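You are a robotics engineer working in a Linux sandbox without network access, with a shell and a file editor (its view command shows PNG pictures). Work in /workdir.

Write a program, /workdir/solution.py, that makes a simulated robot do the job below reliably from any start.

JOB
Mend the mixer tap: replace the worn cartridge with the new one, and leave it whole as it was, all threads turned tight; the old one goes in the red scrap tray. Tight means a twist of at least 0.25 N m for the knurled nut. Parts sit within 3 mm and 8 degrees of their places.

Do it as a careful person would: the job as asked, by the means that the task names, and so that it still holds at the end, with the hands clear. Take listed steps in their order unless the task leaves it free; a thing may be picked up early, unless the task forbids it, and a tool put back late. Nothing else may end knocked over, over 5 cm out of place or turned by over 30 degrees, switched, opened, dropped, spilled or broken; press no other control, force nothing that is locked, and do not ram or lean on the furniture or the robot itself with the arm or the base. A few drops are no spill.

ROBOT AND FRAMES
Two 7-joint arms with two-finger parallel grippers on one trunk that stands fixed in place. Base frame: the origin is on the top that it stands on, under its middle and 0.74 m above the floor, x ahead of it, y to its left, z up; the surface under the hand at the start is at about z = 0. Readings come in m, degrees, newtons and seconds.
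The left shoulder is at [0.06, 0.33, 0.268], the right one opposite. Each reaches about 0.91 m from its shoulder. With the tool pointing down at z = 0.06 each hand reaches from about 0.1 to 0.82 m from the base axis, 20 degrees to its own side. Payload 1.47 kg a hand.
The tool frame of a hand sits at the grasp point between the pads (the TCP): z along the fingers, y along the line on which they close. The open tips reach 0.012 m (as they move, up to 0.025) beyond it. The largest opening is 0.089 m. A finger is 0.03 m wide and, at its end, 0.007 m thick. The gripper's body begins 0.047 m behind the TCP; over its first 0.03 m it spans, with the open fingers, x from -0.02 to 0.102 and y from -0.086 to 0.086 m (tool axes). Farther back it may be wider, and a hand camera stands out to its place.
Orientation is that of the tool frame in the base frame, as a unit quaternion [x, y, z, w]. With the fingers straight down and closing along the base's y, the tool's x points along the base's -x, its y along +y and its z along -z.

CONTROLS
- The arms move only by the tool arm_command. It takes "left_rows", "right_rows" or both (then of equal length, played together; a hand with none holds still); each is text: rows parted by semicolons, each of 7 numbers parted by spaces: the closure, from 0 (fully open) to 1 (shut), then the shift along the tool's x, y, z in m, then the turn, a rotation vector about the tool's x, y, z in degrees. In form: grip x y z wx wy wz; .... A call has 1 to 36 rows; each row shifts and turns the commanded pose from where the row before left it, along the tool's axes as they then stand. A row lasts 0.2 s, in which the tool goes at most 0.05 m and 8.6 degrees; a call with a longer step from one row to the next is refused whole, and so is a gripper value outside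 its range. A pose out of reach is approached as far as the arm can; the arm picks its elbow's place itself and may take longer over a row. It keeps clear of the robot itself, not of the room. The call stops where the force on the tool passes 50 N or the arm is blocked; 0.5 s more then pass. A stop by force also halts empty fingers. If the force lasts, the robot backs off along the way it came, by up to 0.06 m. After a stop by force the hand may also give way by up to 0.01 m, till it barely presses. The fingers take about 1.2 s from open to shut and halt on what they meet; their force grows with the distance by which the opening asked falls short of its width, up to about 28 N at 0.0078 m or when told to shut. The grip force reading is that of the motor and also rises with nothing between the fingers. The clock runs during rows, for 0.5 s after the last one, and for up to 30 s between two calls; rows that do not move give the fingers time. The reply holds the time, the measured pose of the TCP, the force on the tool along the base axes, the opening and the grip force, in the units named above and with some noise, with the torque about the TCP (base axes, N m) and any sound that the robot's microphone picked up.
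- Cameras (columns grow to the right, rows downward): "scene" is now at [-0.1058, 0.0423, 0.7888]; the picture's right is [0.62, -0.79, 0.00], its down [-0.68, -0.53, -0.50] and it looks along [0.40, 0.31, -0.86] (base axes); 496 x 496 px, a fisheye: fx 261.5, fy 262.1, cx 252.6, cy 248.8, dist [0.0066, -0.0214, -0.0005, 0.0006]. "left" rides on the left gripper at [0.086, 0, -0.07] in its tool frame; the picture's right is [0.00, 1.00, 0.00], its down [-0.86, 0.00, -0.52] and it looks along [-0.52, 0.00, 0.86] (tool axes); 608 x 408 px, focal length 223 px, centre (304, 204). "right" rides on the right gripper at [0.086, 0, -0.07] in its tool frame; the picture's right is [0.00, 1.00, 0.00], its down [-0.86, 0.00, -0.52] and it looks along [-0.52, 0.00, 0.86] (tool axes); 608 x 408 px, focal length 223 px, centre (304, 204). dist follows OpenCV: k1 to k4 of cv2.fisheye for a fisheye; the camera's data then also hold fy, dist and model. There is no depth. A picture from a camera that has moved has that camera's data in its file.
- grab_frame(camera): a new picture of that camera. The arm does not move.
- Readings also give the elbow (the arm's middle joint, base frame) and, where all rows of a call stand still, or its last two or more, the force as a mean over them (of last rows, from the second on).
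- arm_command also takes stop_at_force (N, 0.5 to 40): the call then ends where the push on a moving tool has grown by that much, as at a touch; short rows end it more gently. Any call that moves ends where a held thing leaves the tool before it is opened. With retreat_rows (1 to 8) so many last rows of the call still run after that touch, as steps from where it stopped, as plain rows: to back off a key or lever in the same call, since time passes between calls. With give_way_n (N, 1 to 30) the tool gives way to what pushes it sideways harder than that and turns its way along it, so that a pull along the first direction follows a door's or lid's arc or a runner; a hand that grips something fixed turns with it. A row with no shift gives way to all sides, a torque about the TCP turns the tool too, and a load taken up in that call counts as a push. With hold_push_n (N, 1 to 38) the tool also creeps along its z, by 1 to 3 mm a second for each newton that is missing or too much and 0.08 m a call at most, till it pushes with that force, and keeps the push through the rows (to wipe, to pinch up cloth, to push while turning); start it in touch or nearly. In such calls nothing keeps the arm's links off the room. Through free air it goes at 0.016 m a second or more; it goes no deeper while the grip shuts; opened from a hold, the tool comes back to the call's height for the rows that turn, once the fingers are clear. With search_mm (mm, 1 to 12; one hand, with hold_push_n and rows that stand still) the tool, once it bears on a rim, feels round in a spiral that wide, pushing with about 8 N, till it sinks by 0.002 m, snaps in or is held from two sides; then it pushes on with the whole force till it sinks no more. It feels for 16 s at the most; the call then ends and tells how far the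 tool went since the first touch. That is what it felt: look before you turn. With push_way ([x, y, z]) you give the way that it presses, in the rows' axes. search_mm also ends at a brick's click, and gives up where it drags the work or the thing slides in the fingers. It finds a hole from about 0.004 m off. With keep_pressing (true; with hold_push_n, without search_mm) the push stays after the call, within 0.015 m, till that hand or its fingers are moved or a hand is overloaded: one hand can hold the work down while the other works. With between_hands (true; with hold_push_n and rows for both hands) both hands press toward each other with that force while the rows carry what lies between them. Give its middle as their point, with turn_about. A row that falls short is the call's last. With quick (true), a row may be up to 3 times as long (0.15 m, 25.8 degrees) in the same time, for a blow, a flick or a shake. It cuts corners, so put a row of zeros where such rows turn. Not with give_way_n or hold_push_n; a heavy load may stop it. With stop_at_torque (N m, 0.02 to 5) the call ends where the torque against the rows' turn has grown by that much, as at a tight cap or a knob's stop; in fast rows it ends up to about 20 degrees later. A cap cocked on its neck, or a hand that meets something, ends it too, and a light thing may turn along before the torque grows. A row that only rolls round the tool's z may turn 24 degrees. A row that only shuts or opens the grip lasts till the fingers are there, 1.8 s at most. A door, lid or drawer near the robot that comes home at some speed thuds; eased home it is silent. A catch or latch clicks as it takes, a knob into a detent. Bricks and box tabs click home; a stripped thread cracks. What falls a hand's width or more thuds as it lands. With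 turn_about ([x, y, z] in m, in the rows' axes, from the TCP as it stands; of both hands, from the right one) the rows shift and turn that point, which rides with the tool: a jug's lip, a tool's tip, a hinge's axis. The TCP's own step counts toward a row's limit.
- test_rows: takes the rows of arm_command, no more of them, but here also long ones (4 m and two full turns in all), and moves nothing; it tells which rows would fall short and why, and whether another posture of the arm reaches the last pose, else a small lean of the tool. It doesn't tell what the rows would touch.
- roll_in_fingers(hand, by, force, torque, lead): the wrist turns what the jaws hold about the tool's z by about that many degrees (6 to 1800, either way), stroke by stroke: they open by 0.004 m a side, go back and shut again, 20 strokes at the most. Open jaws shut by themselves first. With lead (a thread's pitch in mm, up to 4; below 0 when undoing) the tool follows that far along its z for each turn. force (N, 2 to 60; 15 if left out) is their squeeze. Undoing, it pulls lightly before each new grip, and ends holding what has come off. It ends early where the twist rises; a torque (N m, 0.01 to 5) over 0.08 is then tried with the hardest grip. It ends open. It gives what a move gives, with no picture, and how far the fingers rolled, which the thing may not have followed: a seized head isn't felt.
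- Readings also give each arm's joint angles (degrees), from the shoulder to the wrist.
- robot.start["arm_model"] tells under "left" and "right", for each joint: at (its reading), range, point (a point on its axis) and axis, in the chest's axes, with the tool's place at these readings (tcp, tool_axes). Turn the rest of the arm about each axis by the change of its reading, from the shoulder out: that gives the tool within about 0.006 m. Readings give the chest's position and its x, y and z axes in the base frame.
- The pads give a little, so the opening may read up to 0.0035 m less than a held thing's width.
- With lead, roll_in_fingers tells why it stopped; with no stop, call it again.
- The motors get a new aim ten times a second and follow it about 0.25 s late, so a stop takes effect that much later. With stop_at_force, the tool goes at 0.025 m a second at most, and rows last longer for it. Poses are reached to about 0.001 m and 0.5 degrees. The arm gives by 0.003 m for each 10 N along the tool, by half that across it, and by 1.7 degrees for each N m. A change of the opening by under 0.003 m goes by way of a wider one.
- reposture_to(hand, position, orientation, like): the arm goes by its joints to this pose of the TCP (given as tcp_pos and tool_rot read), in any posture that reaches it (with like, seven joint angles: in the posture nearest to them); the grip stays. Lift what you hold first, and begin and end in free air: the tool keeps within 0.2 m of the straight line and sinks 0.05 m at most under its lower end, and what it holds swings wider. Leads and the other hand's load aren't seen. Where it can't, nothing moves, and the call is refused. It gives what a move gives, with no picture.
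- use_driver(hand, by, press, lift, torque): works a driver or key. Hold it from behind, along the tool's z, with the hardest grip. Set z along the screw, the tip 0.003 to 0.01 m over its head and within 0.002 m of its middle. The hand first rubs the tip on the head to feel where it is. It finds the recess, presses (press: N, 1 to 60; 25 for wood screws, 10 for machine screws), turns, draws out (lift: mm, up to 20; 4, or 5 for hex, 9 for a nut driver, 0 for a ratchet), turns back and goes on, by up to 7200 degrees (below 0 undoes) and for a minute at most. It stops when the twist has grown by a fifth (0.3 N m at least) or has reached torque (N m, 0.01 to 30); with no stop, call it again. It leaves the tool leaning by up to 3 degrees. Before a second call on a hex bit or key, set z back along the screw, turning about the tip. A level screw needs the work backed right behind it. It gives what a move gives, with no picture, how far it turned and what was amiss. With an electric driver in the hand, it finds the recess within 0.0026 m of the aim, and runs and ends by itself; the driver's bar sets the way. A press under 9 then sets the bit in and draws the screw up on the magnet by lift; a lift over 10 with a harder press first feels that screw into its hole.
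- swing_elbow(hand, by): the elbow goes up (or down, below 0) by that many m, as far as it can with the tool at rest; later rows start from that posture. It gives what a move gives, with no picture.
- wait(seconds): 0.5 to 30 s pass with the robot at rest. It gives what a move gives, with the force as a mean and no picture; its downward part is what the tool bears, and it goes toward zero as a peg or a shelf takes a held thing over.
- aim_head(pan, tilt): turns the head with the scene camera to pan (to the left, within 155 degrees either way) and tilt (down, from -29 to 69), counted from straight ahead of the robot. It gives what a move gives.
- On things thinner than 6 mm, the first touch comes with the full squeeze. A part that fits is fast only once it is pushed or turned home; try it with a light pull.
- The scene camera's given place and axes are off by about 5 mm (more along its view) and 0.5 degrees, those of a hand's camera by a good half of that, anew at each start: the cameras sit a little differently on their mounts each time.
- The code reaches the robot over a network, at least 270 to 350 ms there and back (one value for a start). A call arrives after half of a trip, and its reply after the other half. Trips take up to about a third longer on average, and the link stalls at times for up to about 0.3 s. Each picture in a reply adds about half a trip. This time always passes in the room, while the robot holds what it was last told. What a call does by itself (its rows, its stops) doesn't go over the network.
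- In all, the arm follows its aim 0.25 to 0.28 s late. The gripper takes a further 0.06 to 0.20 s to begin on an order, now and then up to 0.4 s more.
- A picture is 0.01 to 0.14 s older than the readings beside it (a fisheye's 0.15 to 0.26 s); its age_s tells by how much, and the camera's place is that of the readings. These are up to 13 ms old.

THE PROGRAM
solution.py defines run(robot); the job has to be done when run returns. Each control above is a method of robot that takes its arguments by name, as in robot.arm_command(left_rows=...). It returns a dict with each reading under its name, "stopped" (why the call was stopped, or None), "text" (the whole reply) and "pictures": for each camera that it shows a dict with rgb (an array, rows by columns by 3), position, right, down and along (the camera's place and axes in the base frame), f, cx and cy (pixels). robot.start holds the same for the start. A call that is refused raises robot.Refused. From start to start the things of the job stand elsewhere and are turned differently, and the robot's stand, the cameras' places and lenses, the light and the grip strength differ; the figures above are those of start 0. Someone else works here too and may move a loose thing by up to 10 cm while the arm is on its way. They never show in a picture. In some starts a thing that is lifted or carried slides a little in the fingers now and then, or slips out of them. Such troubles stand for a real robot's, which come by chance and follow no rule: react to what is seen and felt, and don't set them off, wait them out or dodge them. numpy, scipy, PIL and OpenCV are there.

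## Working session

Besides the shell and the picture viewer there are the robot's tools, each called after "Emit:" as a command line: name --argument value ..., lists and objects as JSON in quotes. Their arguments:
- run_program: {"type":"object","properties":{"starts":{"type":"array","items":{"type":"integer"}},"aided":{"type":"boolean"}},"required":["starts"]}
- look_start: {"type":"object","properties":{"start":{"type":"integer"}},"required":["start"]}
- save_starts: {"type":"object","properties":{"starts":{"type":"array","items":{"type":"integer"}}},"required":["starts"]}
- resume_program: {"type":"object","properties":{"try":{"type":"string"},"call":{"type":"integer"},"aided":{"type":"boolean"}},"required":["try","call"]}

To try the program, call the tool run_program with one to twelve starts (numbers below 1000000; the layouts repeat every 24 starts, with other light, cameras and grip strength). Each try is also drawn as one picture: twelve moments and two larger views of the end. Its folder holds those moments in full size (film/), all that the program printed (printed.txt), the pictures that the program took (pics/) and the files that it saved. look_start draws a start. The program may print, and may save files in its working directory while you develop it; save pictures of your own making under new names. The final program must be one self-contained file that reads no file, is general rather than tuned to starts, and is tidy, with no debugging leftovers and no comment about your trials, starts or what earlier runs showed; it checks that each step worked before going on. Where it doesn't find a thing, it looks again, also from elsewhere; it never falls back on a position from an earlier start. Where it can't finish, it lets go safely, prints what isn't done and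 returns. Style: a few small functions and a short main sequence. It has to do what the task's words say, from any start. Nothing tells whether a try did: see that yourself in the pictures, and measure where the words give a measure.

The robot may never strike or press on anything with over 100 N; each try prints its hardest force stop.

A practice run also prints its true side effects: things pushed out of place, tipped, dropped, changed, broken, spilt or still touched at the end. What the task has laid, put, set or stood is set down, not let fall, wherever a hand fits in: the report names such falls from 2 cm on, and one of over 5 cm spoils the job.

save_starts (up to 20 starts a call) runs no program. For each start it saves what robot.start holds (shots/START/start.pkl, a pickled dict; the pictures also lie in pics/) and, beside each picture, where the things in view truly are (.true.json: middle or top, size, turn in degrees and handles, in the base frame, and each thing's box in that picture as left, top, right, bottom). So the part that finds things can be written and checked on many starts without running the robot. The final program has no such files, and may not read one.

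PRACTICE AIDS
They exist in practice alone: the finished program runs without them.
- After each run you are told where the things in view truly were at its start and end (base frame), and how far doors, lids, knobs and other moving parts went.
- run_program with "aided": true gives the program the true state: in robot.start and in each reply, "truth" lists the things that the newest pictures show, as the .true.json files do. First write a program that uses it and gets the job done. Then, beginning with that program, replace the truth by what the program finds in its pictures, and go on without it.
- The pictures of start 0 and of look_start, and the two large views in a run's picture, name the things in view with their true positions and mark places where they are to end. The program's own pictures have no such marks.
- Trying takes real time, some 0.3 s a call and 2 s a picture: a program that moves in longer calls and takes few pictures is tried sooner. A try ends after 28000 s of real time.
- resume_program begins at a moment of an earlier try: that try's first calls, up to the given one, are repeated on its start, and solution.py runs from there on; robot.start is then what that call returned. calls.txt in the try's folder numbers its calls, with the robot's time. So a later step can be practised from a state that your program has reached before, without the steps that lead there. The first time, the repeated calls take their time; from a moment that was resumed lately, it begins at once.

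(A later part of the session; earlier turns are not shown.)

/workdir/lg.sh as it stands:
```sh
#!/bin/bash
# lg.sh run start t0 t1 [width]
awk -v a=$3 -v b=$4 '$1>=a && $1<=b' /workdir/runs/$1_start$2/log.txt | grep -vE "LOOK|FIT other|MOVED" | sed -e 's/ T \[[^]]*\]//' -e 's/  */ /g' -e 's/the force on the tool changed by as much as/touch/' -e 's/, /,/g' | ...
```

```bash
cd /workdir; ./lg.sh 031 10 625 740 200; grep TRUE runs/031_start10/log.txt | cut -c1-400
```

```text
 626.5 play l [0.2448,-0.1182,0.228] h -74.7 lean 0.2 F [0.1,-0.6,-0.1] w 0.0473 J [ 62 3 4 113 0 63 -7] 
 628.5 reposture_to l [0.1139,0.0696,0.2305] h -78.2 lean 0.1 F [0.0,-1.2,-0.1] w 0.0473 J [ 76 -42 1 152 1 70 -1] 
 631.0 play l [0.1152,0.0688,0.1954] h -78.1 lean 0.2 F [0.0,-0.9,-0.7] w 0.0473 J [ 75 -40 2 156 1 63 -1] 
 632.4 play l [0.1151,0.0688,0.1955] h -78.2 lean 0.1 F [0.04,0.25,-0.19] w 0.0473 J [ 75 -40 2 156 1 63 -1] 
 633.8 play l [0.1161,0.0642,0.2055] h -78.4 lean 6.8 F [-0.7,0.0,-1.0] w 0.0473 J [ 76 -34 -1 150 3 69 -4] 
 635.6 move l [0.1161,0.0641,0.2054] h -78.4 lean 7.3 F [-0.21,0.18,-0.1] w 0.055 J [ 76 -34 -1 150 3 69 -5] 
 637.5 play l [0.1161,0.0641,0.2053] h -78.4 lean 7.3 F [0.0,0.24,0.18] w 0.0 J [ 76 -34 -1 150 3 69 -5] 
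 637.5 PRINT fit knurled nut: the knurled nut slipped from the fingers
 638.9 play l [0.1161,0.0641,0.2053] h -78.4 lean 7.3 F [-0.2,-0.04,-0.2] w 0.0158 J [ 76 -34 -1 150 3 69 -5] 
 640.3 play l [0.1151,0.065,0.2303] h -78.7 lean 0.4 F [-0.5,0.7,0.0] w 0.0158 J [ 75 -41 2 151 1 69 -2] 
 641.7 play l [0.115,0.0651,0.2301] h -78.7 lean 0.3 F [0.02,0.1,-0.15] w 0.0321 J [ 75 -41 2 151 1 69 -2] 
 643.0 reposture_to l [0.1145,0.0695,0.2302] h 266.3 lean 0.1 F [1.4,-0.6,0.4] w 0.0321 J [ 78 -42 0 152 0 70 -15] 
 645.5 play l [0.1139,0.0679,0.1969] h 266.4 lean 0.2 F [0.2,0.1,-0.8] w 0.0321 J [ 78 -40 0 156 0 63 -15] 
 646.9 play l [0.114,0.0696,0.1981] h 266.4 lean 0.4 F [1.1,0.3,0.1] w 0.0321 J [ 78 -40 0 156 0 64 -15] 
 649.6 play l [0.1152,0.0697,0.1631] h 266.4 lean 0.5 F [-0.2,0.3,1.7] w 0.0321 J [ 78 -37 0 160 0 57 -15] stopped in row 10 (left hand): touch 
 651.2 play l [0.1149,0.0708,0.2287] h 266.4 lean 0.2 F [0.2,0.8,0.2] w 0.0321 J [ 77 -42 0 152 0 70 -15] 
 651.2 PRESS knurled nut proud 17.6
 651.2 TRUE {'name': 'knurled nut','centre': [0.115,0.067,0.126],'size': [0.048,0.048,0.016],'yaw': 117.0,'tilt': 20,'foot_top_z': [0.108,0.144]}
 651.2 PICK knurled nut left
 653.5 play l [0.1149,0.0708,0.2285] h 266.4 lean 0.0 F [0.08,0.07,0.23] w 0.0832 J [ 77 -42 0 152 0 70 -15] 
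 656.3 reposture_to l [0.1143,0.0688,0.2303] h -3.7 lean 0.2 F [0.1,-1.0,-0.6] w 0.0832 J [ 74 -42 3 152 2 70 72] 
 659.4 play l [0.1149,0.0696,0.1832] h -3.8 lean 0.1 F [-0.3,-0.4,0.3] w 0.0827 J [ 74 -39 3 158 2 61 72] 
 661.1 play l [0.1146,0.0691,0.1845] h -3.8 lean 0.5 F [0.1,-0.3,-1.2] w 0.0831 J [ 74 -39 2 158 2 61 72] 
 664.3 play l [0.1129,0.0694,0.1387] h -3.8 lean 0.5 F [0.2,0.6,-0.3] w 0.0829 J [ 74 -35 3 163 3 51 72] 
 665.8 play l [0.1145,0.0697,0.1386] h -3.3 lean 0.2 F [0.0,-0.1,-0.2] w 0.0833 J [ 74 -35 4 163 3 51 72] 
 668.1 play l [0.1144,0.0675,0.141] h -3.4 lean 0.5 F [-0.55,-2.4,1.35] w 0.0494 J [ 74 -35 4 163 3 51 72] 
 669.5 play l [0.115,0.0672,0.1421] h -3.6 lean 0.4 F [-1.9,-5.04,-2.12] w 0.0494 J [ 74 -35 4 163 3 52 72] 
 671.4 play l [0.115,0.0672,0.1419] h -3.6 lean 0.4 F [0.31,0.08,-0.37] w 0.0598 J [ 74 -35 4 163 3 51 72] 
 674.0 play l [0.1151,0.0687,0.1419] h 161.5 lean 0.3 F [0.2,-0.1,0.1] w 0.0598 J [113 -42 -36 161 -28 58 -97] 
 675.4 play l [0.114,0.0704,0.1322] h 162.3 lean 0.3 F [0.3,0.9,-0.7] w 0.0598 J [112 -41 -36 163 -28 55 -96] 
 676.8 play l [0.1139,0.0685,0.1329] h 161.8 lean 0.3 F [0.6,-0.6,0.9] w 0.0598 J [113 -41 -36 162 -28 55 -97] 
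 678.9 play l [0.1144,0.0683,0.1334] h 161.7 lean 0.0 F [-0.81,-1.72,-0.09] w 0.0488 J [113 -41 -36 162 -28 55 -97] 
 682.2 play l [0.1133,0.0701,0.1339] h 41.7 lean 0.3 F [-0.1,3.3,-0.6] w 0.0488 J [ 65 -35 14 163 10 51 112] 
 683.6 play l [0.1147,0.0687,0.1372] h 41.6 lean 0.1 F [-0.2,-0.28,-0.4] w 0.0488 J [ 65 -35 13 163 10 51 111] 
 684.8 play l [0.1138,0.0696,0.1552] h 41.6 lean 0.1 F [-0.5,0.4,-0.9] w 0.0488 J [ 66 -38 12 161 8 56 112] 
 686.2 play l [0.1138,0.0695,0.1551] h 41.6 lean 0.1 F [0.1,0.0,0.03] w 0.0488 J [ 66 -38 12 161 9 56 112] 
 687.9 move l [0.1138,0.0695,0.1551] h 41.6 lean 0.1 F [-0.05,0.25,-0.12] w 0.0568 J [ 66 -38 12 161 9 56 112] 
 690.2 play l [0.1156,0.0656,0.1613] h 41.8 lean 1.0 F [1.67,-1.61,4.21] w 0.0245 J [ 66 -38 12 161 8 56 112] stopped in row 1 (left hand): the held thing left the tool; the commanded p
 690.2 PRINT fit knurled nut: the left hand did not get through: stopped in row 1 (left hand): the held thing left the tool; the commanded pose is now the measured one
 692.4 play l [0.1154,0.0658,0.2284] h 41.7 lean 0.8 F [0.0,0.3,-1.2] w 0.0236 J [ 64 -43 11 152 8 69 112] 
 692.4 HELD knurled nut in tool [ 0.4 -8.9 52.3] centre [ 0.3 -8.7 36.3] yaw err 45.5 tilt 19 tilt (0,0)
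 696.4 reposture_to l [0.2025,-0.0877,0.2298] h -71.3 lean 0.1 F [-0.6,0.2,-1.3] w 0.0236 J [ 69 -5 1 122 0 62 0] 
 703.8 play l [0.2032,-0.0906,0.084] h -71.2 lean 0.4 F [0.1,0.1,1.1] w 0.0236 J [ 68 8 2 133 0 38 0] stopped in row 7 (left hand): the held thing left the tool; the commanded p
 706.0 play l [0.2039,-0.0907,0.2285] h -71.2 lean 0.1 F [0.2,-1.0,0.1] w 0.0236 J [ 66 -4 4 122 0 62 0] 
 707.3 reposture_to l [0.2017,-0.088,0.2294] h -86.3 lean 0.2 F [-0.4,0.4,-1.1] w 0.0236 J [ 67 -5 4 122 0 62 -15] 
 714.8 play l [0.2031,-0.0885,0.084] h -86.3 lean 0.2 F [-0.5,0.0,0.6] w 0.0236 J [ 71 7 0 133 0 38 -15] stopped in row 7 (left hand): touch w
 717.0 play l [0.2026,-0.0884,0.2303] h -86.3 lean 0.3 F [-0.2,0.1,-0.8] w 0.0236 J [ 69 -5 1 122 0 63 -15] 
 718.6 reposture_to l [0.2021,-0.0879,0.2296] h -55.9 lean 0.1 F [-0.1,-0.3,0.1] w 0.0236 J [ 67 -5 3 122 0 62 15] 
 726.3 play l [0.2047,-0.0928,0.0844] h -56.6 lean 0.5 F [-0.2,0.4,1.1] w 0.0236 J [ 66 8 4 133 -1 38 15] stopped in row 7 (left hand): touch w
 728.5 play l [0.2051,-0.0921,0.2284] h -56.6 lean 0.4 F [-0.3,-0.3,-1.5] w 0.0236 J [ 64 -4 6 122 0 62 13] 
 730.4 reposture_to l [0.2021,-0.0886,0.2294] h 258.8 lean 0.3 F [0.8,-0.4,-1.0] w 0.0236 J [ 65 -5 5 122 0 62 -30] 
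 737.9 play l [0.2012,-0.0898,0.0843] h 258.9 lean 0.2 F [-0.7,1.2,1.5] w 0.0236 J [ 64 8 7 133 -1 38 -28] stopped in row 7 (left hand): touch w
 737.9 PRINT fit knurled nut: the left hand cannot get down there
 125.0 TRUE {'name': 'tap handle', 'centre': [0.28, 0.129, 0.017], 'size': [0.099, 0.036, 0.034], 'yaw': -36.0, 'tilt': 0, 'foot_top_z': [0.0, 0.034]}
 173.9 TRUE {'name': 'trim dome', 'centre': [0.115, 0.07, 0.117], 'size': [0.054, 0.054, 0.028], 'yaw': 84.0, 'tilt': 0, 'foot_top_z': [0.103, 0.131]}
 335.9 TRUE {'name': 'knurled nut', 'centre': [0.112, 0.07, 0.126], 'size': [0.048, 0.048, 0.016], 'yaw': -159.0, 'tilt': 22, 'foot_top_z': [0.107, 0.144]}
 594.4 TRUE {'name': 'new cartridge', 'centre': [0.115, 0.07, 0.115], 'size': [0.035, 0.035, 0.069], 'yaw': 89.0, 'tilt': 0, 'foot_top_z': [0.08, 0.149]}
 651.2 TRUE {'name': 'knurled nut', 'centre': [0.115, 0.067, 0.126], 'size': [0.048, 0.048, 0.016], 'yaw': 117.0, 'tilt': 20, 'foot_top_z': [0.108, 0.144]}
```

```bash
cd /workdir; cat dev/slips.py | head -30; ls runs | sed 's/_start.*//' | uniq -c | tr '\n' ' '; grep -h "left the tool" runs/0[0-2]*/log.txt | sed -e 's/ T \[[^]]*\]//' -e 's/  */ /g' -e 's/J \[[^]]*\]//' | cut -c1-170 | head -60
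```

```text
import sys,re,glob,pickle,numpy as np
exec(open('/workdir/dev/vload.py').read())
for run in sys.argv[1:]:
  for d in sorted(glob.glob(f'runs/{run}_start*')):
    L=open(d+'/log.txt').read().split('\n'); fs=sorted(glob.glob(d+'/data/*.pkl'))
    tap=None
    for i,l in enumerate(L):
        if ' TAP ' in l and tap is None:
            tap=np.array(re.search(r'at \[([^\]]*)\]',l).group(1).replace(',',' ').split(),float)
            s=pickle.load(open(fs[5],'rb'))['seen']; yaw=s['tap handle']['yaw']
        if 'slipped' in l:
            name=re.search(r'the (.*) slipped',l).group(1); p=np.array(re.search(r'\[([^\]]*)\]',L[i-1]).group(1).replace(',',' ').split(),float)
            q=np.array(re.search(r'\[([^\]]*)\]',[x for x in L[:i-1] if ' lean ' in x][-1]).group(1).replace(',',' ').split(),float)
            n=[int(x.split()[2]) for x in L[i:] if ' LOOK ' in x][:3]; t=None
            for k in n:
                r=pickle.load(open(fs[k-1],'rb')); tt=[x for x in r['truth'] if x['name']=={'handle':'tap handle'}.get(name,name)]
                if tt: t=tt[0]; break
            R=spin(UP,yaw)
            print(d[5:],l.split()[0],name,L[i-1].split()[1],'from',np.round((q-tap)@R,2),'at',np.round((p-tap)@R,2),'->',t and np.round((t['centre']-tap)@R,2),t and t['tilt'])
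      1 002       1 004       1 005       1 006       1 007       1 008       1 009       1 010       1 011       1 012       1 013       1 014       1 015       4 016       9 017       8 018       4 019       3 020       4 021       3 022       4 023       3 024       3 025       8 026      12 027       8 028      10 029      10 030       8 031  115.8 follow l [0.6513, 0.2535, 0.0593] h -7.1 lean 0.3 F [-0.6, 0.2, 0.2] w 0.0  stopped in row 14 (left hand): the held thing left the tool; the commanded 
 146.9 follow l [0.5797, 0.0634, 0.1785] h -12.4 lean 0.3 F [0.7, 0.7, 0.4] w 0.0  heard: pop stopped in row 8 (left hand): the held thing left the tool; the commanded p
 598.5 follow r [0.2994, 0.178, 0.0549] h 79.9 lean 0.2 F [0.1, -0.1, -0.1] w 0.0001  stopped in row 6 (right hand): the held thing left the tool; the commanded 
 326.4 follow r [0.1054, -0.6349, 0.3125] h -1.4 lean 0.4 F [-0.6, -1.0, -3.2] w 0.0001  heard: thud stopped in row 30 (right hand): the held thing left the tool; the com
 91.6 reposture_to l [0.2171, -0.0157, 0.23] h 202.0 lean 0.1 F [0.2, -0.1, -0.1] w 0.0  stopped (left hand): the held thing left the tool; the commanded pose is no
 470.2 move l [0.2865, 0.2376, 0.055] h 19.7 lean 0.1 F [-0.8, 0.5, 0.3] w 0.0  stopped in row 1 (left hand): the held thing left the tool; the commanded p
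 312.1 move l [0.3738, 0.1947, 0.0847] h 185.4 lean 65.3 F [-0.6, 0.2, -0.5] w 0.0  heard: thud stopped in row 7 (left hand): the held thing left the tool; the commanded 
 364.7 move l [0.3732, 0.1962, 0.0756] h 185.6 lean 64.9 F [0.4, 0.1, -0.7] w 0.0  heard: thud stopped in row 11 (left hand): the held thing left the tool; the commanded 
 455.2 reposture_to l [0.5777, 0.2103, 0.253] h -63.8 lean 0.7 F [0.4, -2.0, 2.1] w 0.0  heard: thud stopped (left hand): the held thing left the tool; the commanded pose
 621.1 reposture_to l [0.3239, 0.1786, 0.2291] h 220.5 lean 0.3 F [-0.7, 0.2, 0.7] w 0.0001  stopped (left hand): the held thing left the tool; the commanded pose is no
1035.6 reposture_to l [0.2768, 0.0447, 0.2314] h 30.5 lean 0.3 F [-0.3, -0.5, -0.2] w 0.0  heard: thud stopped (left hand): the held thing left the tool; the commanded po
 204.2 move r [0.1605, 0.018, 0.2283] h 134.8 lean 0.3 F [-0.3, 0.4, -0.1] w 0.0  stopped in row 7 (right hand): the held thing left the tool; the commanded 
 107.1 move l [0.249, 0.1047, 0.1391] h 220.6 lean 63.3 F [0.2, -0.9, -0.7] w 0.0  heard: thud stopped in row 11 (left hand): the held thing left the tool; the commanded 
 141.5 move r [0.4647, -0.4603, 0.1131] h 251.9 lean 57.6 F [-0.4, -0.2, 0.2] w 0.0  heard: thud stopped in row 9 (right hand): the held thing left the tool; the commande
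 390.0 move r [0.4057, -0.4987, 0.217] h 7.8 lean 0.4 F [-0.9, -0.1, 0.2] w 0.0  stopped in row 7 (right hand): the held thing left the tool; the commanded 
 153.0 move r [0.3571, 0.0579, 0.1363] h 52.3 lean 0.1 F [-1.1, -0.4, 0.5] w 0.0  stopped in row 4 (right hand): the held thing left the tool; the commanded 
 291.1 move l [0.1859, 0.0321, 0.1895] h 52.8 lean 0.3 F [-0.1, -0.3, 0.3] w 0.0  stopped in row 8 (left hand): the held thing left the tool; the commanded p
 358.8 move l [0.1877, 0.0298, 0.1735] h -21.7 lean 0.2 F [-0.1, -0.4, 5.5] w 0.0003  stopped in row 4 (left hand): the held thing left the tool; the commanded p
 178.8 move l [0.447, 0.1957, 0.1516] h 25.9 lean 0.1 F [-0.3, 0.7, 0.2] w 0.0  heard: thud stopped in row 3 (left hand): the held thing left the tool; the commanded p
 339.5 fingers r [0.1649, -0.1806, 0.2307] h 60.3 lean 0.1 F [0.03, -0.11, 0.13] w 0.0001  stopped in row 1 (right hand): the held thing left the tool; the commanded 
 467.5 move l [0.3838, -0.0668, 0.2343] h 269.7 lean 1.1 F [0.7, -0.6, 4.9] w 0.0001  stopped in row 7 (left hand): the held thing left the tool; the commanded p
 496.3 reposture_to l [0.4964, 0.185, 0.2316] h 7.2 lean 0.2 F [1.4, 0.4, -0.1] w 0.0001  heard: thud stopped (left hand): the held thing left the tool; the commanded pos
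 637.2 move l [0.5788, 0.0634, 0.1914] h 92.8 lean 0.4 F [0.0, 0.4, -0.4] w 0.0  stopped in row 8 (left hand): the held thing left the tool; the commanded p
 801.1 move l [0.7588, 0.2003, 0.3477] h -11.9 lean 18.7 F [0.3, 0.4, 0.1] w 0.0  heard: thud stopped in row 10 (left hand): the held thing left the tool; the commanded 
 843.1 move l [0.788, 0.1965, 0.3182] h -10.0 lean 24.5 F [-0.1, 0.6, 1.2] w 0.0  heard: thud stopped in row 10 (left hand): the held thing left the tool; the commanded 
1461.5 move l [0.6188, 0.2088, 0.2062] h -14.9 lean 0.5 F [-0.8, 0.1, 1.6] w 0.0001  stopped in row 7 (left hand): the held thing left the tool; the commanded p
1550.4 move l [0.2969, -0.024, 0.3439] h 244.1 lean 0.3 F [-0.1, 0.4, -0.3] w 0.0  heard: thud stopped in row 10 (left hand): the held thing left the tool; the commanded 
1582.9 move l [0.2991, -0.0241, 0.2648] h 244.9 lean 0.9 F [1.2, -0.2, 1.1] w 0.0001  stopped in row 7 (left hand): the held thing left the tool; the commanded p
1138.8 move r [0.1879, -0.1283, 0.2289] h -3.1 lean 0.1 F [0.4, -0.3, 0.9] w 0.0  stopped in row 6 (right hand): the held thing left the tool; the commanded 
 490.6 move l [0.2708, -0.0006, 0.1138] h 79.3 lean 44.7 F [-1.1, 1.7, -0.9] w 0.0  stopped in row 7 (left hand): the held thing left the tool; the commanded p
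 919.6 move l [0.2893, -0.0006, 0.0947] h 81.4 lean 52.8 F [-0.2, 1.1, -1.2] w 0.0002  stopped in row 8 (left hand): the held thing left the tool; the commanded p
 960.6 move l [0.2751, -0.0605, 0.2242] h -45.0 lean 0.1 F [0.6, -0.3, -0.1] w 0.0  stopped in row 7 (left hand): the held thing left the tool; the commanded p
1012.0 move r [0.479, -0.4146, 0.1785] h 65.8 lean 37.5 F [-0.7, -0.3, -0.7] w 0.0  heard: thud stopped in row 6 (right hand): the held thing left the tool; the commanded
1494.8 reposture_to r [0.3497, -0.1349, 0.3562] h 19.8 lean 0.5 F [0.7, 0.8, 1.1] w 0.0  heard: thud stopped (right hand): the held thing left the tool; the commanded pos
 573.0 play l [0.2836, 0.0176, 0.2194] h -75.0 lean 0.5 F [0.2, 0.2, 1.8] w 0.0  heard: thud stopped in row 7 (left hand): the held thing left the tool; the commanded p
 652.7 play r [0.2446, -0.2029, 0.2127] h 44.5 lean 0.5 F [-0.5, 0.4, 0.9] w 0.0  stopped in row 7 (right hand): the held thing left the tool; the commanded 
 460.9 reposture_to l [0.567, 0.0994, 0.2315] h -12.9 lean 0.4 F [-0.5, -0.8, 0.3] w 0.0  heard: thud stopped (left hand): the held thing left the tool; the commanded pos
```

```bash
cd /workdir; ./lg.sh 031 13 455 535 200; grep TRUE runs/031_start13/log.txt | cut -c1-400; grep HELD runs/031_start13/log.txt
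```

```text
 455.5 play l [0.7029,0.0965,0.0932] h 54.0 lean 0.1 F [-0.8,0.0,-0.7] w 0.024 J [20 51 -1 61 1 66 73] 
 455.5 HELD new cartridge in tool [-0.5 0.3 63.2] centre [-0.4 0.3 29.2] yaw err -0.2 tilt 0 tilt (0,0)
 458.1 play l [0.7033,0.0966,0.2302] h 54.0 lean 2.9 F [-0.2,-0.3,-0.6] w 0.024 J [20 46 -1 50 1 80 73] 
 461.8 reposture_to l [0.5801,0.0655,0.2296] h -89.4 lean 0.2 F [0.0,-0.1,-0.7] w 0.024 J [ 26 22 0 87 0 70 -62] 
 464.2 play l [0.581,0.066,0.1961] h -89.4 lean 0.2 F [-0.5,-0.7,-0.1] w 0.024 J [ 26 23 0 91 0 65 -62] 
 465.6 play l [0.5811,0.066,0.1965] h -89.4 lean 0.2 F [-0.14,0.06,-0.65] w 0.024 J [ 26 23 0 91 0 65 -62] 
 467.1 play l [0.5802,0.0722,0.2087] h -85.0 lean 5.1 F [0.3,0.4,0.9] w 0.024 J [ 29 21 -1 91 -5 65 -54] 
 468.7 move l [0.5803,0.0721,0.2086] h -84.5 lean 5.0 F [-0.21,-0.09,0.09] w 0.0317 J [ 29 21 -1 91 -5 66 -54] 
 470.1 play l [0.5802,0.0721,0.2086] h -84.5 lean 5.0 F [-0.07,0.05,0.42] w 0.0 J [ 29 21 -1 91 -5 66 -54] 
 470.1 PRINT fit new cartridge: the new cartridge slipped from the fingers
 471.5 play l [0.5802,0.0721,0.2085] h -84.5 lean 5.0 F [-0.25,-0.07,0.15] w 0.0159 J [ 29 21 -1 91 -5 66 -54] 
 472.9 play l [0.5811,0.0734,0.2305] h -84.7 lean 0.3 F [0.1,-0.1,-0.4] w 0.0159 J [ 26 21 0 88 0 70 -58] 
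 474.3 play l [0.5809,0.0732,0.2301] h -84.8 lean 0.1 F [-0.12,-0.09,-0.07] w 0.0001 J [ 26 21 0 88 0 70 -58] 
 476.1 play l [0.5799,0.0649,0.2142] h -84.8 lean 0.1 F [-0.8,-0.2,0.1] w 0.0001 J [ 26 22 0 89 0 68 -57] 
 477.5 play l [0.5807,0.0658,0.2146] h -84.8 lean 0.1 F [1.7,0.3,-0.2] w 0.0001 J [ 26 22 0 89 0 68 -58] 
 481.2 play l [0.5826,0.0638,0.1731] h -84.7 lean 0.2 F [-0.2,1.0,1.8] w 0.0001 J [ 26 24 0 93 0 61 -57] stopped in row 12 (left hand): touch 
 482.8 play l [0.5811,0.065,0.2296] h -84.7 lean 0.3 F [-0.1,0.2,-0.6] w 0.0001 J [ 26 22 0 87 0 70 -57] 
 482.8 PRESS new cartridge proud 0.1
 482.8 TRUE {'name': 'new cartridge','centre': [0.573,0.049,0.133],'size': [0.035,0.035,0.069],'yaw': 164.0,'tilt': 77,'foot_top_z': [0.101,0.164]}
 482.8 PICK new cartridge left
 485.2 play l [0.5811,0.0652,0.2291] h -84.7 lean 0.2 F [0.12,0.26,0.08] w 0.0586 J [ 26 22 0 87 0 70 -57] 
 488.6 reposture_to l [0.5805,0.0648,0.23] h 35.3 lean 0.1 F [-1.1,-0.3,1.2] w 0.0586 J [28 22 -1 87 0 70 62] 
 491.5 play l [0.5808,0.0654,0.1881] h 35.2 lean 0.2 F [-0.1,0.1,1.0] w 0.0586 J [28 23 -1 91 0 64 61] 
 495.0 play l [0.5811,0.0662,0.1431] h 35.2 lean 0.1 F [0.2,-0.1,0.0] w 0.0586 J [27 26 -1 95 0 57 61] 
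 496.4 play l [0.5804,0.0652,0.1432] h 35.2 lean 0.1 F [-0.8,0.2,-0.1] w 0.0586 J [28 26 -1 95 0 57 61] 
 498.5 play l [0.5808,0.0648,0.1435] h 35.2 lean 0.3 F [-0.01,-0.09,0.33] w 0.0464 J [28 26 -1 96 0 57 61] 
 498.5 PRINT fit new cartridge: the fingers did not get the new cartridge
 499.9 play l [0.5809,0.0648,0.1435] h 35.2 lean 0.3 F [-0.25,-0.18,0.2] w 0.0624 J [28 26 -1 96 0 57 61] 
 501.8 play l [0.5819,0.0657,0.2304] h 35.2 lean 0.2 F [0.0,0.8,0.2] w 0.0624 J [27 22 -1 87 0 70 61] 
 503.6 play l [0.5818,0.0658,0.2299] h 35.2 lean 0.1 F [0.39,-0.13,0.29] w 0.0 J [27 22 -1 87 0 70 61] 
 506.9 reposture_to l [0.5804,0.065,0.2299] h -84.8 lean 0.2 F [0.1,-0.2,-0.3] w 0.0 J [ 25 22 1 87 0 70 -57] 
 508.7 play l [0.581,0.0661,0.2143] h -84.7 lean 0.2 F [-0.4,0.2,0.6] w 0.0 J [ 25 22 1 89 0 68 -57] 
 511.9 play l [0.5829,0.0634,0.1725] h -84.7 lean 0.7 F [0.5,-1.0,8.9] w 0.0 J [ 25 24 1 93 0 61 -57] 
 513.5 play l [0.5821,0.0646,0.2239] h -84.7 lean 0.8 F [0.1,-0.1,0.5] w 0.0 J [ 25 23 2 86 -1 70 -57] 
 513.5 PRESS new cartridge proud -0.5
 513.5 TRUE {'name': 'new cartridge','centre': [0.573,0.049,0.132],'size': [0.035,0.035,0.069],'yaw': 164.0,'tilt': 78,'foot_top_z': [0.102,0.163]}
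 513.5 PICK new cartridge left
 515.9 play l [0.5821,0.0646,0.2235] h -84.7 lean 0.8 F [-0.13,0.33,-0.09] w 0.0589 J [ 25 23 2 86 -1 70 -57] 
 518.4 reposture_to l [0.5809,0.0654,0.2304] h -9.5 lean 0.3 F [0.3,0.5,0.5] w 0.0589 J [28 22 -1 87 0 70 17] 
 521.4 play l [0.5803,0.0645,0.1874] h -10.1 lean 0.4 F [-0.1,0.0,-0.6] w 0.0589 J [28 23 -1 92 0 63 16] 
 523.1 play l [0.581,0.0658,0.1876] h -9.8 lean 0.4 F [0.4,0.0,0.6] w 0.0589 J [27 23 -1 92 1 64 16] 
 525.8 play l [0.5815,0.0644,0.1571] h -9.8 lean 0.8 F [-0.3,-0.8,2.5] w 0.0589 J [27 25 -1 95 1 59 16] stopped in row 9 (left hand): touch w
 527.2 play l [0.5805,0.0664,0.1588] h -9.6 lean 0.4 F [-0.1,-0.1,0.9] w 0.0589 J [28 25 -1 94 0 60 16] 
 528.7 play l [0.5827,0.0636,0.1589] h -9.9 lean 0.4 F [0.2,-0.9,-0.7] w 0.0589 J [28 26 -1 93 0 60 17] 
 530.9 play l [0.5835,0.0645,0.1628] h -9.6 lean 0.1 F [-0.26,0.98,4.49] w 0.0415 J [28 25 -1 93 0 60 17] 
 530.9 PRINT fit new cartridge: the fingers did not get the new cartridge
 533.3 play l [0.5834,0.0646,0.1631] h -9.8 lean 0.3 F [0.13,-0.19,0.4] w 0.0573 J [28 25 -1 93 0 60 17] 
 534.9 play l [0.5824,0.064,0.2248] h -9.6 lean 0.3 F [-0.2,0.0,-0.1] w 0.0573 J [27 22 -1 87 0 69 16] 
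 166.2 TRUE {'name': 'trim dome', 'centre': [0.571, -0.025, 0.014], 'size': [0.054, 0.054, 0.028], 'yaw': -93.0, 'tilt': 180, 'foot_top_z': [0.0, 0.028]}
 349.9 TRUE {'name': 'worn cartridge', 'centre': [0.622, 0.207, 0.035], 'size': [0.035, 0.035, 0.069], 'yaw': 167.0, 'tilt': 0, 'foot_top_z': [0.0, 0.069]}
 482.8 TRUE {'name': 'new cartridge', 'centre': [0.573, 0.049, 0.133], 'size': [0.035, 0.035, 0.069], 'yaw': 164.0, 'tilt': 77, 'foot_top_z': [0.101, 0.164]}
 513.5 TRUE {'name': 'new cartridge', 'centre': [0.573, 0.049, 0.132], 'size': [0.035, 0.035, 0.069], 'yaw': 164.0, 'tilt': 78, 'foot_top_z': [0.102, 0.163]}
 549.0 TRUE {'name': 'new cartridge', 'centre': [0.577, 0.05, 0.128], 'size': [0.035, 0.035, 0.069], 'yaw': 165.0, 'tilt': 98, 'foot_top_z': [0.1, 0.156]}
 578.8 TRUE {'name': 'new cartridge', 'centre': [0.575, 0.051, 0.128], 'size': [0.035, 0.035, 0.069], 'yaw': 157.0, 'tilt': 98, 'foot_top_z': [0.1, 0.156]}
 612.7 TRUE {'name': 'new cartridge', 'centre': [0.575, 0.051, 0.128], 'size': [0.035, 0.035, 0.069], 'yaw': 154.0, 'tilt': 98, 'foot_top_z': [0.1, 0.156]}
 646.4 TRUE {'name': 'new cartridge', 'centre': [0.575, 0.052, 0.128], 'size': [0.035, 0.035, 0.069], 'yaw': 153.0, 'tilt': 98, 'foot_top_z': [0.1, 0.156]}
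 676.2 TRUE {'name': 'new cartridge', 'centre': [0.577, 0.051, 0.128], 'size': [0.035, 0.035, 0.069], 'yaw': 163.0, 'tilt': 98, 'foot_top_z': [0.098, 0.157]}
  99.1 HELD handle in tool [-2.   0.4 29.1] centre [-33.6   0.1   9.4] yaw err 0.4 tilt 3 tilt (0, 0)
 144.4 HELD trim dome in tool [-1.6  0.5 25.3] centre [-1.6  0.6 11.3] yaw err 0.4 tilt 0 tilt (0, 0)
 265.0 HELD knurled nut in tool [ 1.   0.1 25.5] centre [ 1.   0.1 16.5] yaw err -42.0 tilt 0 tilt (0, 0)
 324.2 HELD worn cartridge in tool [-0.6 -0.3 79.3] centre [-0.8 -0.3 44.3] yaw err -14.6 tilt 1 tilt (0, 0)
 389.1 HELD worn cartridge in tool [ 0.3 -0.3 63.9] centre [ 0.3 -0.2 28.9] yaw err 4.2 tilt 0 tilt (0, 0)
 455.5 HELD new cartridge in tool [-0.5  0.3 63.2] centre [-0.4  0.3 29.2] yaw err -0.2 tilt 0 tilt (0, 0)
```

```bash
cd /workdir; ./lg.sh 031 21 666 712 170; echo; ./lg.sh 031 23 867 945 170; echo ...;  ./lg.sh 031 23 1250 1300 170; grep TRUE runs/031_start23/log.txt | cut -c1-200 | tail -7
```

```text
 666.8 play r [0.2359,-0.12,0.23] h 88.1 lean 0.3 F [-0.3,-1.3,0.5] w 0.0319 J [ 49 -40 0 151 0 69 -38] 
 666.8 PRESS knurled nut proud 16.3
 666.8 TRUE {'name': 'knurled nut','centre': [0.235,-0.116,0.126],'size': [0.048,0.048,0.016],'yaw': -79.0,'tilt': 21,'foot_top_z': [0.108,0.144]}
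 666.8 PICK knurled nut right
 669.2 play r [0.2359,-0.1199,0.2297] h 88.1 lean 0.3 F [-0.15,-0.19,0.16] w 0.083 J [ 49 -40 0 151 0 69 -38] 
 670.8 reposture_to r [0.2351,-0.1196,0.2295] h 117.9 lean 0.2 F [-1.0,-1.7,0.2] w 0.083 J [ 50 -40 0 151 0 69 -68] 
 673.8 play r [0.2351,-0.1199,0.1834] h 117.7 lean 0.4 F [-0.7,-0.6,-0.6] w 0.083 J [ 49 -38 0 157 0 60 -67] 
 677.3 play r [0.235,-0.1191,0.1389] h 117.7 lean 0.2 F [-0.3,-0.2,0.2] w 0.083 J [ 49 -33 0 162 0 50 -67] 
 678.7 play r [0.2353,-0.1197,0.1377] h 117.5 lean 0.0 F [-0.6,-0.1,0.2] w 0.083 J [ 49 -33 0 162 0 50 -67] 
 681.0 play r [0.2359,-0.1195,0.1384] h 117.5 lean 0.2 F [0.61,1.38,0.83] w 0.0485 J [ 49 -33 0 162 0 50 -67] 
 682.5 play r [0.2356,-0.1193,0.1396] h 117.5 lean 0.2 F [2.02,4.99,-2.79] w 0.0485 J [ 49 -33 0 162 0 50 -67] 
 684.3 play r [0.2356,-0.1193,0.1396] h 117.5 lean 0.1 F [0.21,0.27,0.1] w 0.0602 J [ 49 -33 0 162 0 50 -67] 
 686.7 play r [0.2345,-0.12,0.1406] h -70.0 lean 0.2 F [0.0,-0.7,0.3] w 0.0602 J [ 12 -41 38 160 29 57 96] 
 688.1 play r [0.2355,-0.1199,0.1336] h -69.7 lean 0.2 F [0.6,-0.1,0.0] w 0.0602 J [ 12 -40 39 161 29 55 96] 
 690.2 play r [0.2359,-0.1197,0.1338] h -69.7 lean 0.2 F [-0.15,-0.5,1.38] w 0.0479 J [ 12 -40 39 161 29 55 96] 
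 693.4 play r [0.2355,-0.1195,0.1355] h 170.6 lean 0.2 F [0.4,0.2,-0.4] w 0.0476 J [ 59 -33 -9 162 -7 50 -114] 
 694.8 play r [0.2355,-0.1194,0.1387] h 170.4 lean 0.1 F [-0.11,0.15,-0.14] w 0.0476 J [ 59 -33 -9 162 -7 51 -114] 
 696.0 play r [0.2355,-0.1192,0.1563] h 170.4 lean 0.1 F [-0.1,0.3,0.1] w 0.0476 J [ 59 -35 -9 160 -6 55 -114] 
 697.4 play r [0.2355,-0.1193,0.156] h 170.4 lean 0.1 F [-0.04,-0.05,-0.31] w 0.0476 J [ 59 -35 -9 160 -6 54 -114] 
 699.2 move r [0.2355,-0.1193,0.156] h 170.4 lean 0.1 F [0.05,-0.15,0.07] w 0.0552 J [ 59 -35 -9 160 -6 54 -114] 
 701.4 play r [0.235,-0.1235,0.1595] h 170.5 lean 1.3 F [-2.01,-8.71,7.7] w 0.0235 J [ 59 -36 -8 159 -7 56 -114] 
 701.4 PRINT fit knurled nut: the right hand did not get through: out of reach
 703.5 play r [0.235,-0.121,0.2201] h 170.5 lean 0.2 F [-0.4,0.4,-0.7] w 0.0224 J [ 59 -40 -8 152 -5 67 -114] stopped in row 7 (right hand): the held thing left the tool;
 703.5 PRINT fit knurled nut: the right hand did not get through: stopped in row 7 (right hand): the held thing left the tool; the commanded pose is now the measured one
 704.9 play r [0.2354,-0.1205,0.2307] h 170.5 lean 0.3 F [0.2,-0.1,-1.5] w 0.0224 J [ 59 -41 -7 151 -5 69 -114] 
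 704.9 HELD knurled nut in tool [ 0.4 10.7 48.7] centre [ 0.3 10.7 33.7] yaw err -119.3 tilt 18 tilt (0,0)
 708.6 reposture_to r [0.3579,-0.034,0.2302] h 59.6 lean 0.1 F [-0.5,-0.3,-1.0] w 0.0224 J [ 45 -9 0 126 0 62 -14] 

 867.6 play r [0.2357,-0.1205,0.2293] h -20.1 lean 0.1 F [-0.3,0.2,-0.4] w 0.0318 J [ 46 -40 3 151 2 69 67] 
 867.6 PRESS knurled nut proud 16.2
 867.6 TRUE {'name': 'knurled nut','centre': [0.232,-0.121,0.126],'size': [0.048,0.048,0.016],'yaw': -53.0,'tilt': 20,'foot_top_z': [0.108,0.144]}
 867.6 PICK knurled nut right
 870.0 play r [0.2356,-0.1204,0.2291] h -20.1 lean 0.2 F [0.04,0.15,-0.02] w 0.083 J [ 46 -40 3 151 2 69 67] 
 873.7 reposture_to r [0.2355,-0.1205,0.2297] h 115.0 lean 0.1 F [-0.4,0.3,0.9] w 0.0831 J [ 50 -40 0 151 0 69 -64] 
 876.8 play r [0.2351,-0.121,0.183] h 115.0 lean 0.0 F [0.1,0.8,0.4] w 0.0828 J [ 50 -38 0 157 0 60 -64] 
 880.2 play r [0.2343,-0.1207,0.1382] h 115.0 lean 0.0 F [-0.5,0.1,0.8] w 0.0828 J [ 50 -33 0 162 0 50 -64] 
 881.6 play r [0.2343,-0.1206,0.1383] h 115.0 lean 0.1 F [0.4,1.3,0.4] w 0.0828 J [ 50 -33 0 162 0 50 -64] 
 883.0 play r [0.2354,-0.121,0.1381] h 115.0 lean 0.1 F [0.3,-0.5,0.1] w 0.0828 J [ 50 -33 0 162 0 50 -64] 
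 885.4 play r [0.2331,-0.1224,0.1383] h 115.6 lean 1.0 F [-5.91,-2.09,1.85] w 0.0493 J [ 50 -33 0 162 0 51 -65] 
 886.8 play r [0.2332,-0.123,0.1389] h 115.6 lean 0.9 F [-7.37,-1.47,-2.8] w 0.0493 J [ 50 -33 0 162 0 52 -65] 
 888.7 play r [0.2332,-0.1229,0.1389] h 115.6 lean 0.9 F [-0.28,0.09,-0.13] w 0.0595 J [ 50 -33 0 162 0 52 -65] 
 891.1 play r [0.2366,-0.1203,0.1408] h -70.6 lean 0.2 F [0.4,-0.2,-0.2] w 0.0595 J [ 13 -40 37 160 28 57 97] 
 892.5 play r [0.2351,-0.1213,0.1342] h -69.4 lean 0.0 F [-0.7,0.3,0.7] w 0.0595 J [ 13 -40 37 161 28 55 96] 
 894.0 play r [0.2354,-0.1208,0.1325] h -70.0 lean 0.1 F [-0.8,0.2,-0.8] w 0.0595 J [ 13 -39 38 161 28 55 97] 
 896.1 play r [0.2328,-0.1219,0.1319] h -70.1 lean 0.6 F [-7.69,-2.88,3.54] w 0.0489 J [ 13 -40 38 161 29 55 97] 
 899.4 play r [0.2364,-0.1191,0.136] h 170.0 lean 0.4 F [1.4,1.9,3.1] w 0.0489 J [ 59 -33 -10 162 -7 50 -113] 
 900.8 play r [0.2353,-0.1205,0.1372] h 169.9 lean 0.3 F [-0.09,-0.22,-0.11] w 0.0489 J [ 59 -33 -10 162 -7 51 -113] 
 902.0 play r [0.2354,-0.1204,0.1373] h 169.9 lean 0.3 F [0.06,-0.04,0.15] w 0.06 J [ 59 -33 -10 162 -7 51 -113] 
 905.0 play r [0.2341,-0.1203,0.1369] h -70.0 lean 0.1 F [0.5,0.3,0.0] w 0.06 J [ 12 -41 38 161 29 56 96] 
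 906.5 play r [0.2359,-0.1208,0.1344] h -70.0 lean 0.1 F [1.7,0.4,-0.5] w 0.06 J [ 12 -40 38 161 29 55 96] 
 907.9 play r [0.235,-0.1204,0.1322] h -69.5 lean 0.5 F [0.4,0.1,0.5] w 0.06 J [ 12 -40 38 161 29 55 96] 
 910.1 play r [0.2351,-0.1204,0.1324] h -69.5 lean 0.3 F [-0.05,-0.02,0.14] w 0.0472 J [ 12 -40 38 161 29 55 96] 
 913.3 play r [0.2355,-0.1203,0.1343] h 170.4 lean 0.3 F [0.7,2.6,0.0] w 0.0472 J [ 59 -33 -10 162 -6 50 -114] 
 914.7 play r [0.2356,-0.1203,0.1376] h 170.4 lean 0.3 F [0.99,1.28,-2.2] w 0.0472 J [ 59 -33 -9 162 -6 50 -114] 
 916.9 play r [0.2351,-0.1205,0.1814] h 170.2 lean 0.3 F [-0.9,0.2,-0.6] w 0.0472 J [ 59 -38 -9 157 -6 60 -114] 
 916.9 HELD knurled nut in tool [ 0.1 0.4 24.4] centre [ 0.1 0.4 16.4] yaw err -60.2 tilt 0 tilt (0,0)
 918.8 play r [0.2346,-0.1197,0.221] h 170.4 lean 0.2 F [-0.8,0.0,-0.9] w 0.0472 J [ 59 -40 -8 152 -5 68 -114] 
 920.2 play r [0.2347,-0.1197,0.2208] h 170.2 lean 0.3 F [-0.02,-0.01,-0.29] w 0.0472 J [ 59 -40 -8 152 -5 68 -114] 
 921.6 play r [0.2298,-0.1155,0.2327] h 159.7 lean 15.3 F [-0.1,0.0,-0.8] w 0.0472 J [ 58 -47 -15 155 3 64 -114] 
 923.4 move r [0.2298,-0.1155,0.2327] h 159.7 lean 15.2 F [0.0,0.14,-0.08] w 0.0554 J [ 58 -47 -15 155 3 64 -114] heard: thud 
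 925.5 play r [0.2297,-0.1155,0.2327] h 159.7 lean 15.2 F [-0.09,0.01,-0.01] w 0.0001 J [ 58 -47 -15 155 3 64 -114] 
 925.5 PRINT fit knurled nut: the knurled nut slipped from the fingers
 927.3 play r [0.2297,-0.1155,0.2326] h 159.7 lean 15.2 F [0.24,-0.15,-0.01] w 0.0324 J [ 58 -47 -15 155 3 64 -114] 
 931.1 reposture_to r [0.2348,-0.1206,0.2296] h 24.3 lean 0.2 F [0.9,0.9,0.0] w 0.0324 J [ 48 -40 1 151 1 69 24] 
 933.6 play r [0.2358,-0.1209,0.1987] h 24.1 lean 0.1 F [0.7,0.5,-0.1] w 0.0324 J [ 48 -39 1 155 1 63 24] 
 935.0 play r [0.235,-0.1204,0.1964] h 24.1 lean 0.2 F [0.7,0.3,-0.4] w 0.0324 J [ 48 -38 1 155 1 63 25] 
 936.4 play r [0.2349,-0.1204,0.1973] h 24.1 lean 0.3 F [0.3,-0.3,-0.8] w 0.0324 J [ 48 -39 1 156 1 63 24] 
 940.0 play r [0.235,-0.1203,0.1411] h 24.1 lean 0.4 F [-0.7,-0.2,4.3] w 0.0324 J [ 47 -34 2 162 1 51 24] 
 941.9 play r [0.2357,-0.1197,0.2278] h 24.1 lean 0.1 F [0.8,0.2,-0.2] w 0.0324 J [ 48 -40 1 151 0 69 25] 
 941.9 PRESS knurled nut proud -4.4
 941.9 TRUE {'name': 'knurled nut','centre': [0.052,-0.06,0.008],'size': [0.048,0.048,0.016],'yaw': -52.0,'tilt': 180,'foot_top_z': [0.0,0.016]}
 944.5 play r [0.2357,-0.1196,0.2276] h 24.1 lean 0.2 F [-0.08,0.01,-0.17] w 0.0888 J [ 48 -40 1 151 0 69 25] 
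...
1250.7 play r [0.2356,-0.1197,0.2291] h 51.8 lean 0.5 F [-0.1,-0.1,-0.2] w 0.0319 J [ 47 -39 1 150 1 69 -3] 
1250.7 PRESS knurled nut proud 16.1
1250.7 TRUE {'name': 'knurled nut','centre': [0.237,-0.132,0.135],'size': [0.048,0.048,0.016],'yaw': -131.0,'tilt': 49,'foot_top_z': [0.105,0.166]}
1250.7 PICK knurled nut right
1253.3 play r [0.2357,-0.1196,0.2297] h 51.8 lean 0.5 F [0.24,-0.01,0.2] w 0.0832 J [ 47 -39 1 150 1 69 -3] 
1255.8 reposture_to r [0.2352,-0.1202,0.23] h 127.0 lean 0.0 F [0.0,0.3,0.3] w 0.0832 J [ 50 -40 0 151 0 69 -76] 
1259.0 play r [0.235,-0.1209,0.183] h 127.1 lean 0.1 F [0.2,0.9,-0.4] w 0.0832 J [ 50 -38 0 157 0 60 -77] 
1262.3 play r [0.235,-0.1212,0.1378] h 127.1 lean 0.1 F [0.6,-0.9,0.2] w 0.0832 J [ 50 -33 0 162 0 50 -77] 
1265.1 play r [0.2349,-0.1214,0.138] h 127.1 lean 0.1 F [-0.18,-0.03,-0.05] w 0.0486 J [ 50 -33 0 162 0 50 -77] 
1266.5 play r [0.2351,-0.1208,0.1397] h 127.1 lean 0.1 F [0.21,0.18,-0.46] w 0.0486 J [ 50 -33 0 162 0 51 -77] 
1267.9 play r [0.2352,-0.1209,0.1408] h 127.1 lean 0.1 F [0.02,0.17,-0.11] w 0.0606 J [ 50 -33 0 162 0 51 -77] 
1270.6 play r [0.2354,-0.1204,0.1408] h -70.0 lean 0.1 F [-0.9,-0.4,0.6] w 0.0606 J [ 11 -42 39 160 30 58 95] 
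1272.0 play r [0.235,-0.1215,0.1328] h -69.8 lean 0.1 F [-0.1,0.2,0.6] w 0.0604 J [ 11 -41 40 161 31 56 95] 
1273.4 play r [0.2342,-0.1199,0.1339] h -69.8 lean 0.3 F [-0.9,-1.2,-0.3] w 0.0604 J [ 11 -41 40 161 30 56 95] 
1275.6 play r [0.2343,-0.1201,0.1341] h -69.8 lean 0.3 F [-2.15,-0.67,1.63] w 0.0423 J [ 11 -41 40 161 31 56 95] 
1279.3 play r [0.2371,-0.1182,0.1401] h 169.8 lean 0.4 F [0.5,0.0,7.9] w 0.0374 J [ 58 -33 -8 162 -6 51 -114] 
1280.8 play r [0.2369,-0.1183,0.1403] h 169.9 lean 0.4 F [4.59,2.77,1.04] w 0.0374 J [ 58 -33 -8 162 -6 50 -114] 
1282.6 play r [0.2371,-0.1181,0.1406] h 169.8 lean 0.4 F [0.1,0.22,-0.11] w 0.0602 J [ 58 -33 -8 162 -6 50 -114] heard: thud 
1285.4 play r [0.2349,-0.1192,0.1387] h -69.9 lean 0.4 F [-0.2,-0.2,0.6] w 0.0602 J [ 11 -41 40 160 30 57 96] 
1286.8 play r [0.2351,-0.1218,0.1335] h -69.6 lean 0.4 F [-0.1,-0.7,-0.8] w 0.0602 J [ 11 -41 39 161 31 56 94] 
1288.3 play r [0.2351,-0.1194,0.1326] h -69.9 lean 0.2 F [-0.4,0.4,0.2] w 0.0602 J [ 11 -41 41 161 31 56 95] 
1290.4 play r [0.235,-0.1203,0.1323] h -69.9 lean 0.2 F [-0.24,-0.05,0.98] w 0.0407 J [ 11 -41 40 161 30 56 95] 
1292.1 play r [0.2368,-0.1202,0.1318] h -12.5 lean 0.6 F [-0.7,0.4,0.6] w 0.0403 J [ 22 -35 29 161 20 52 46] stopped in row 5 (right hand): the force on the tool passed i
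1293.5 play r [0.2367,-0.1202,0.1318] h -12.4 lean 0.5 F [2.23,3.07,-7.97] w 0.0403 J [ 22 -35 29 161 20 52 46] 
1295.4 play r [0.2368,-0.1202,0.1319] h -12.3 lean 0.5 F [-0.21,0.06,-0.05] w 0.06 J [ 22 -35 29 161 20 52 45] 
1296.8 play r [0.237,-0.12,0.1349] h -70.6 lean 0.7 F [0.1,-0.1,-0.1] w 0.06 J [ 10 -40 40 160 30 56 96] 
1298.2 play r [0.2346,-0.1206,0.1333] h -69.9 lean 0.3 F [0.3,0.1,0.3] w 0.06 J [ 11 -40 40 161 30 56 95] 
 576.3 TRUE {'name': 'knurled nut', 'centre': [0.235, -0.123, 0.126], 'size': [0.048, 0.048, 0.016], 'yaw': -20.0, 'tilt': 20, 'foot_top_z': [0.109, 0.143]}
 803.9 TRUE {'name': 'new cartridge', 'centre': [0.235, -0.12, 0.114], 'size': [0.035, 0.035, 0.069], 'yaw': -89.0, 'tilt': 0, 'foot_top_z': [0.08, 0.149]}
 867.6 TRUE {'name': 'knurled nut', 'centre': [0.232, -0.121, 0.126], 'size': [0.048, 0.048, 0.016], 'yaw': -53.0, 'tilt': 20, 'foot_top_z': [0.108, 0.144]}
 941.9 TRUE {'name': 'knurled nut', 'centre': [0.052, -0.06, 0.008], 'size': [0.048, 0.048, 0.016], 'yaw': -52.0, 'tilt': 180, 'foot_top_z': [0.0, 0.016]}
1195.6 TRUE {'name': 'knurled nut', 'centre': [0.239, -0.12, 0.126], 'size': [0.048, 0.048, 0.016], 'yaw': 17.0, 'tilt': 22, 'foot_top_z': [0.107, 0.144]}
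1250.7 TRUE {'name': 'knurled nut', 'centre': [0.237, -0.132, 0.135], 'size': [0.048, 0.048, 0.016], 'yaw': -131.0, 'tilt': 49, 'foot_top_z': [0.105, 0.166]}
1429.2 TRUE {'name': 'knurled nut', 'centre': [0.294, -0.143, 0.023], 'size': [0.048, 0.048, 0.016], 'yaw': 147.0, 'tilt': 128, 'foot_top_z': [-0.006, 0.053]}
```

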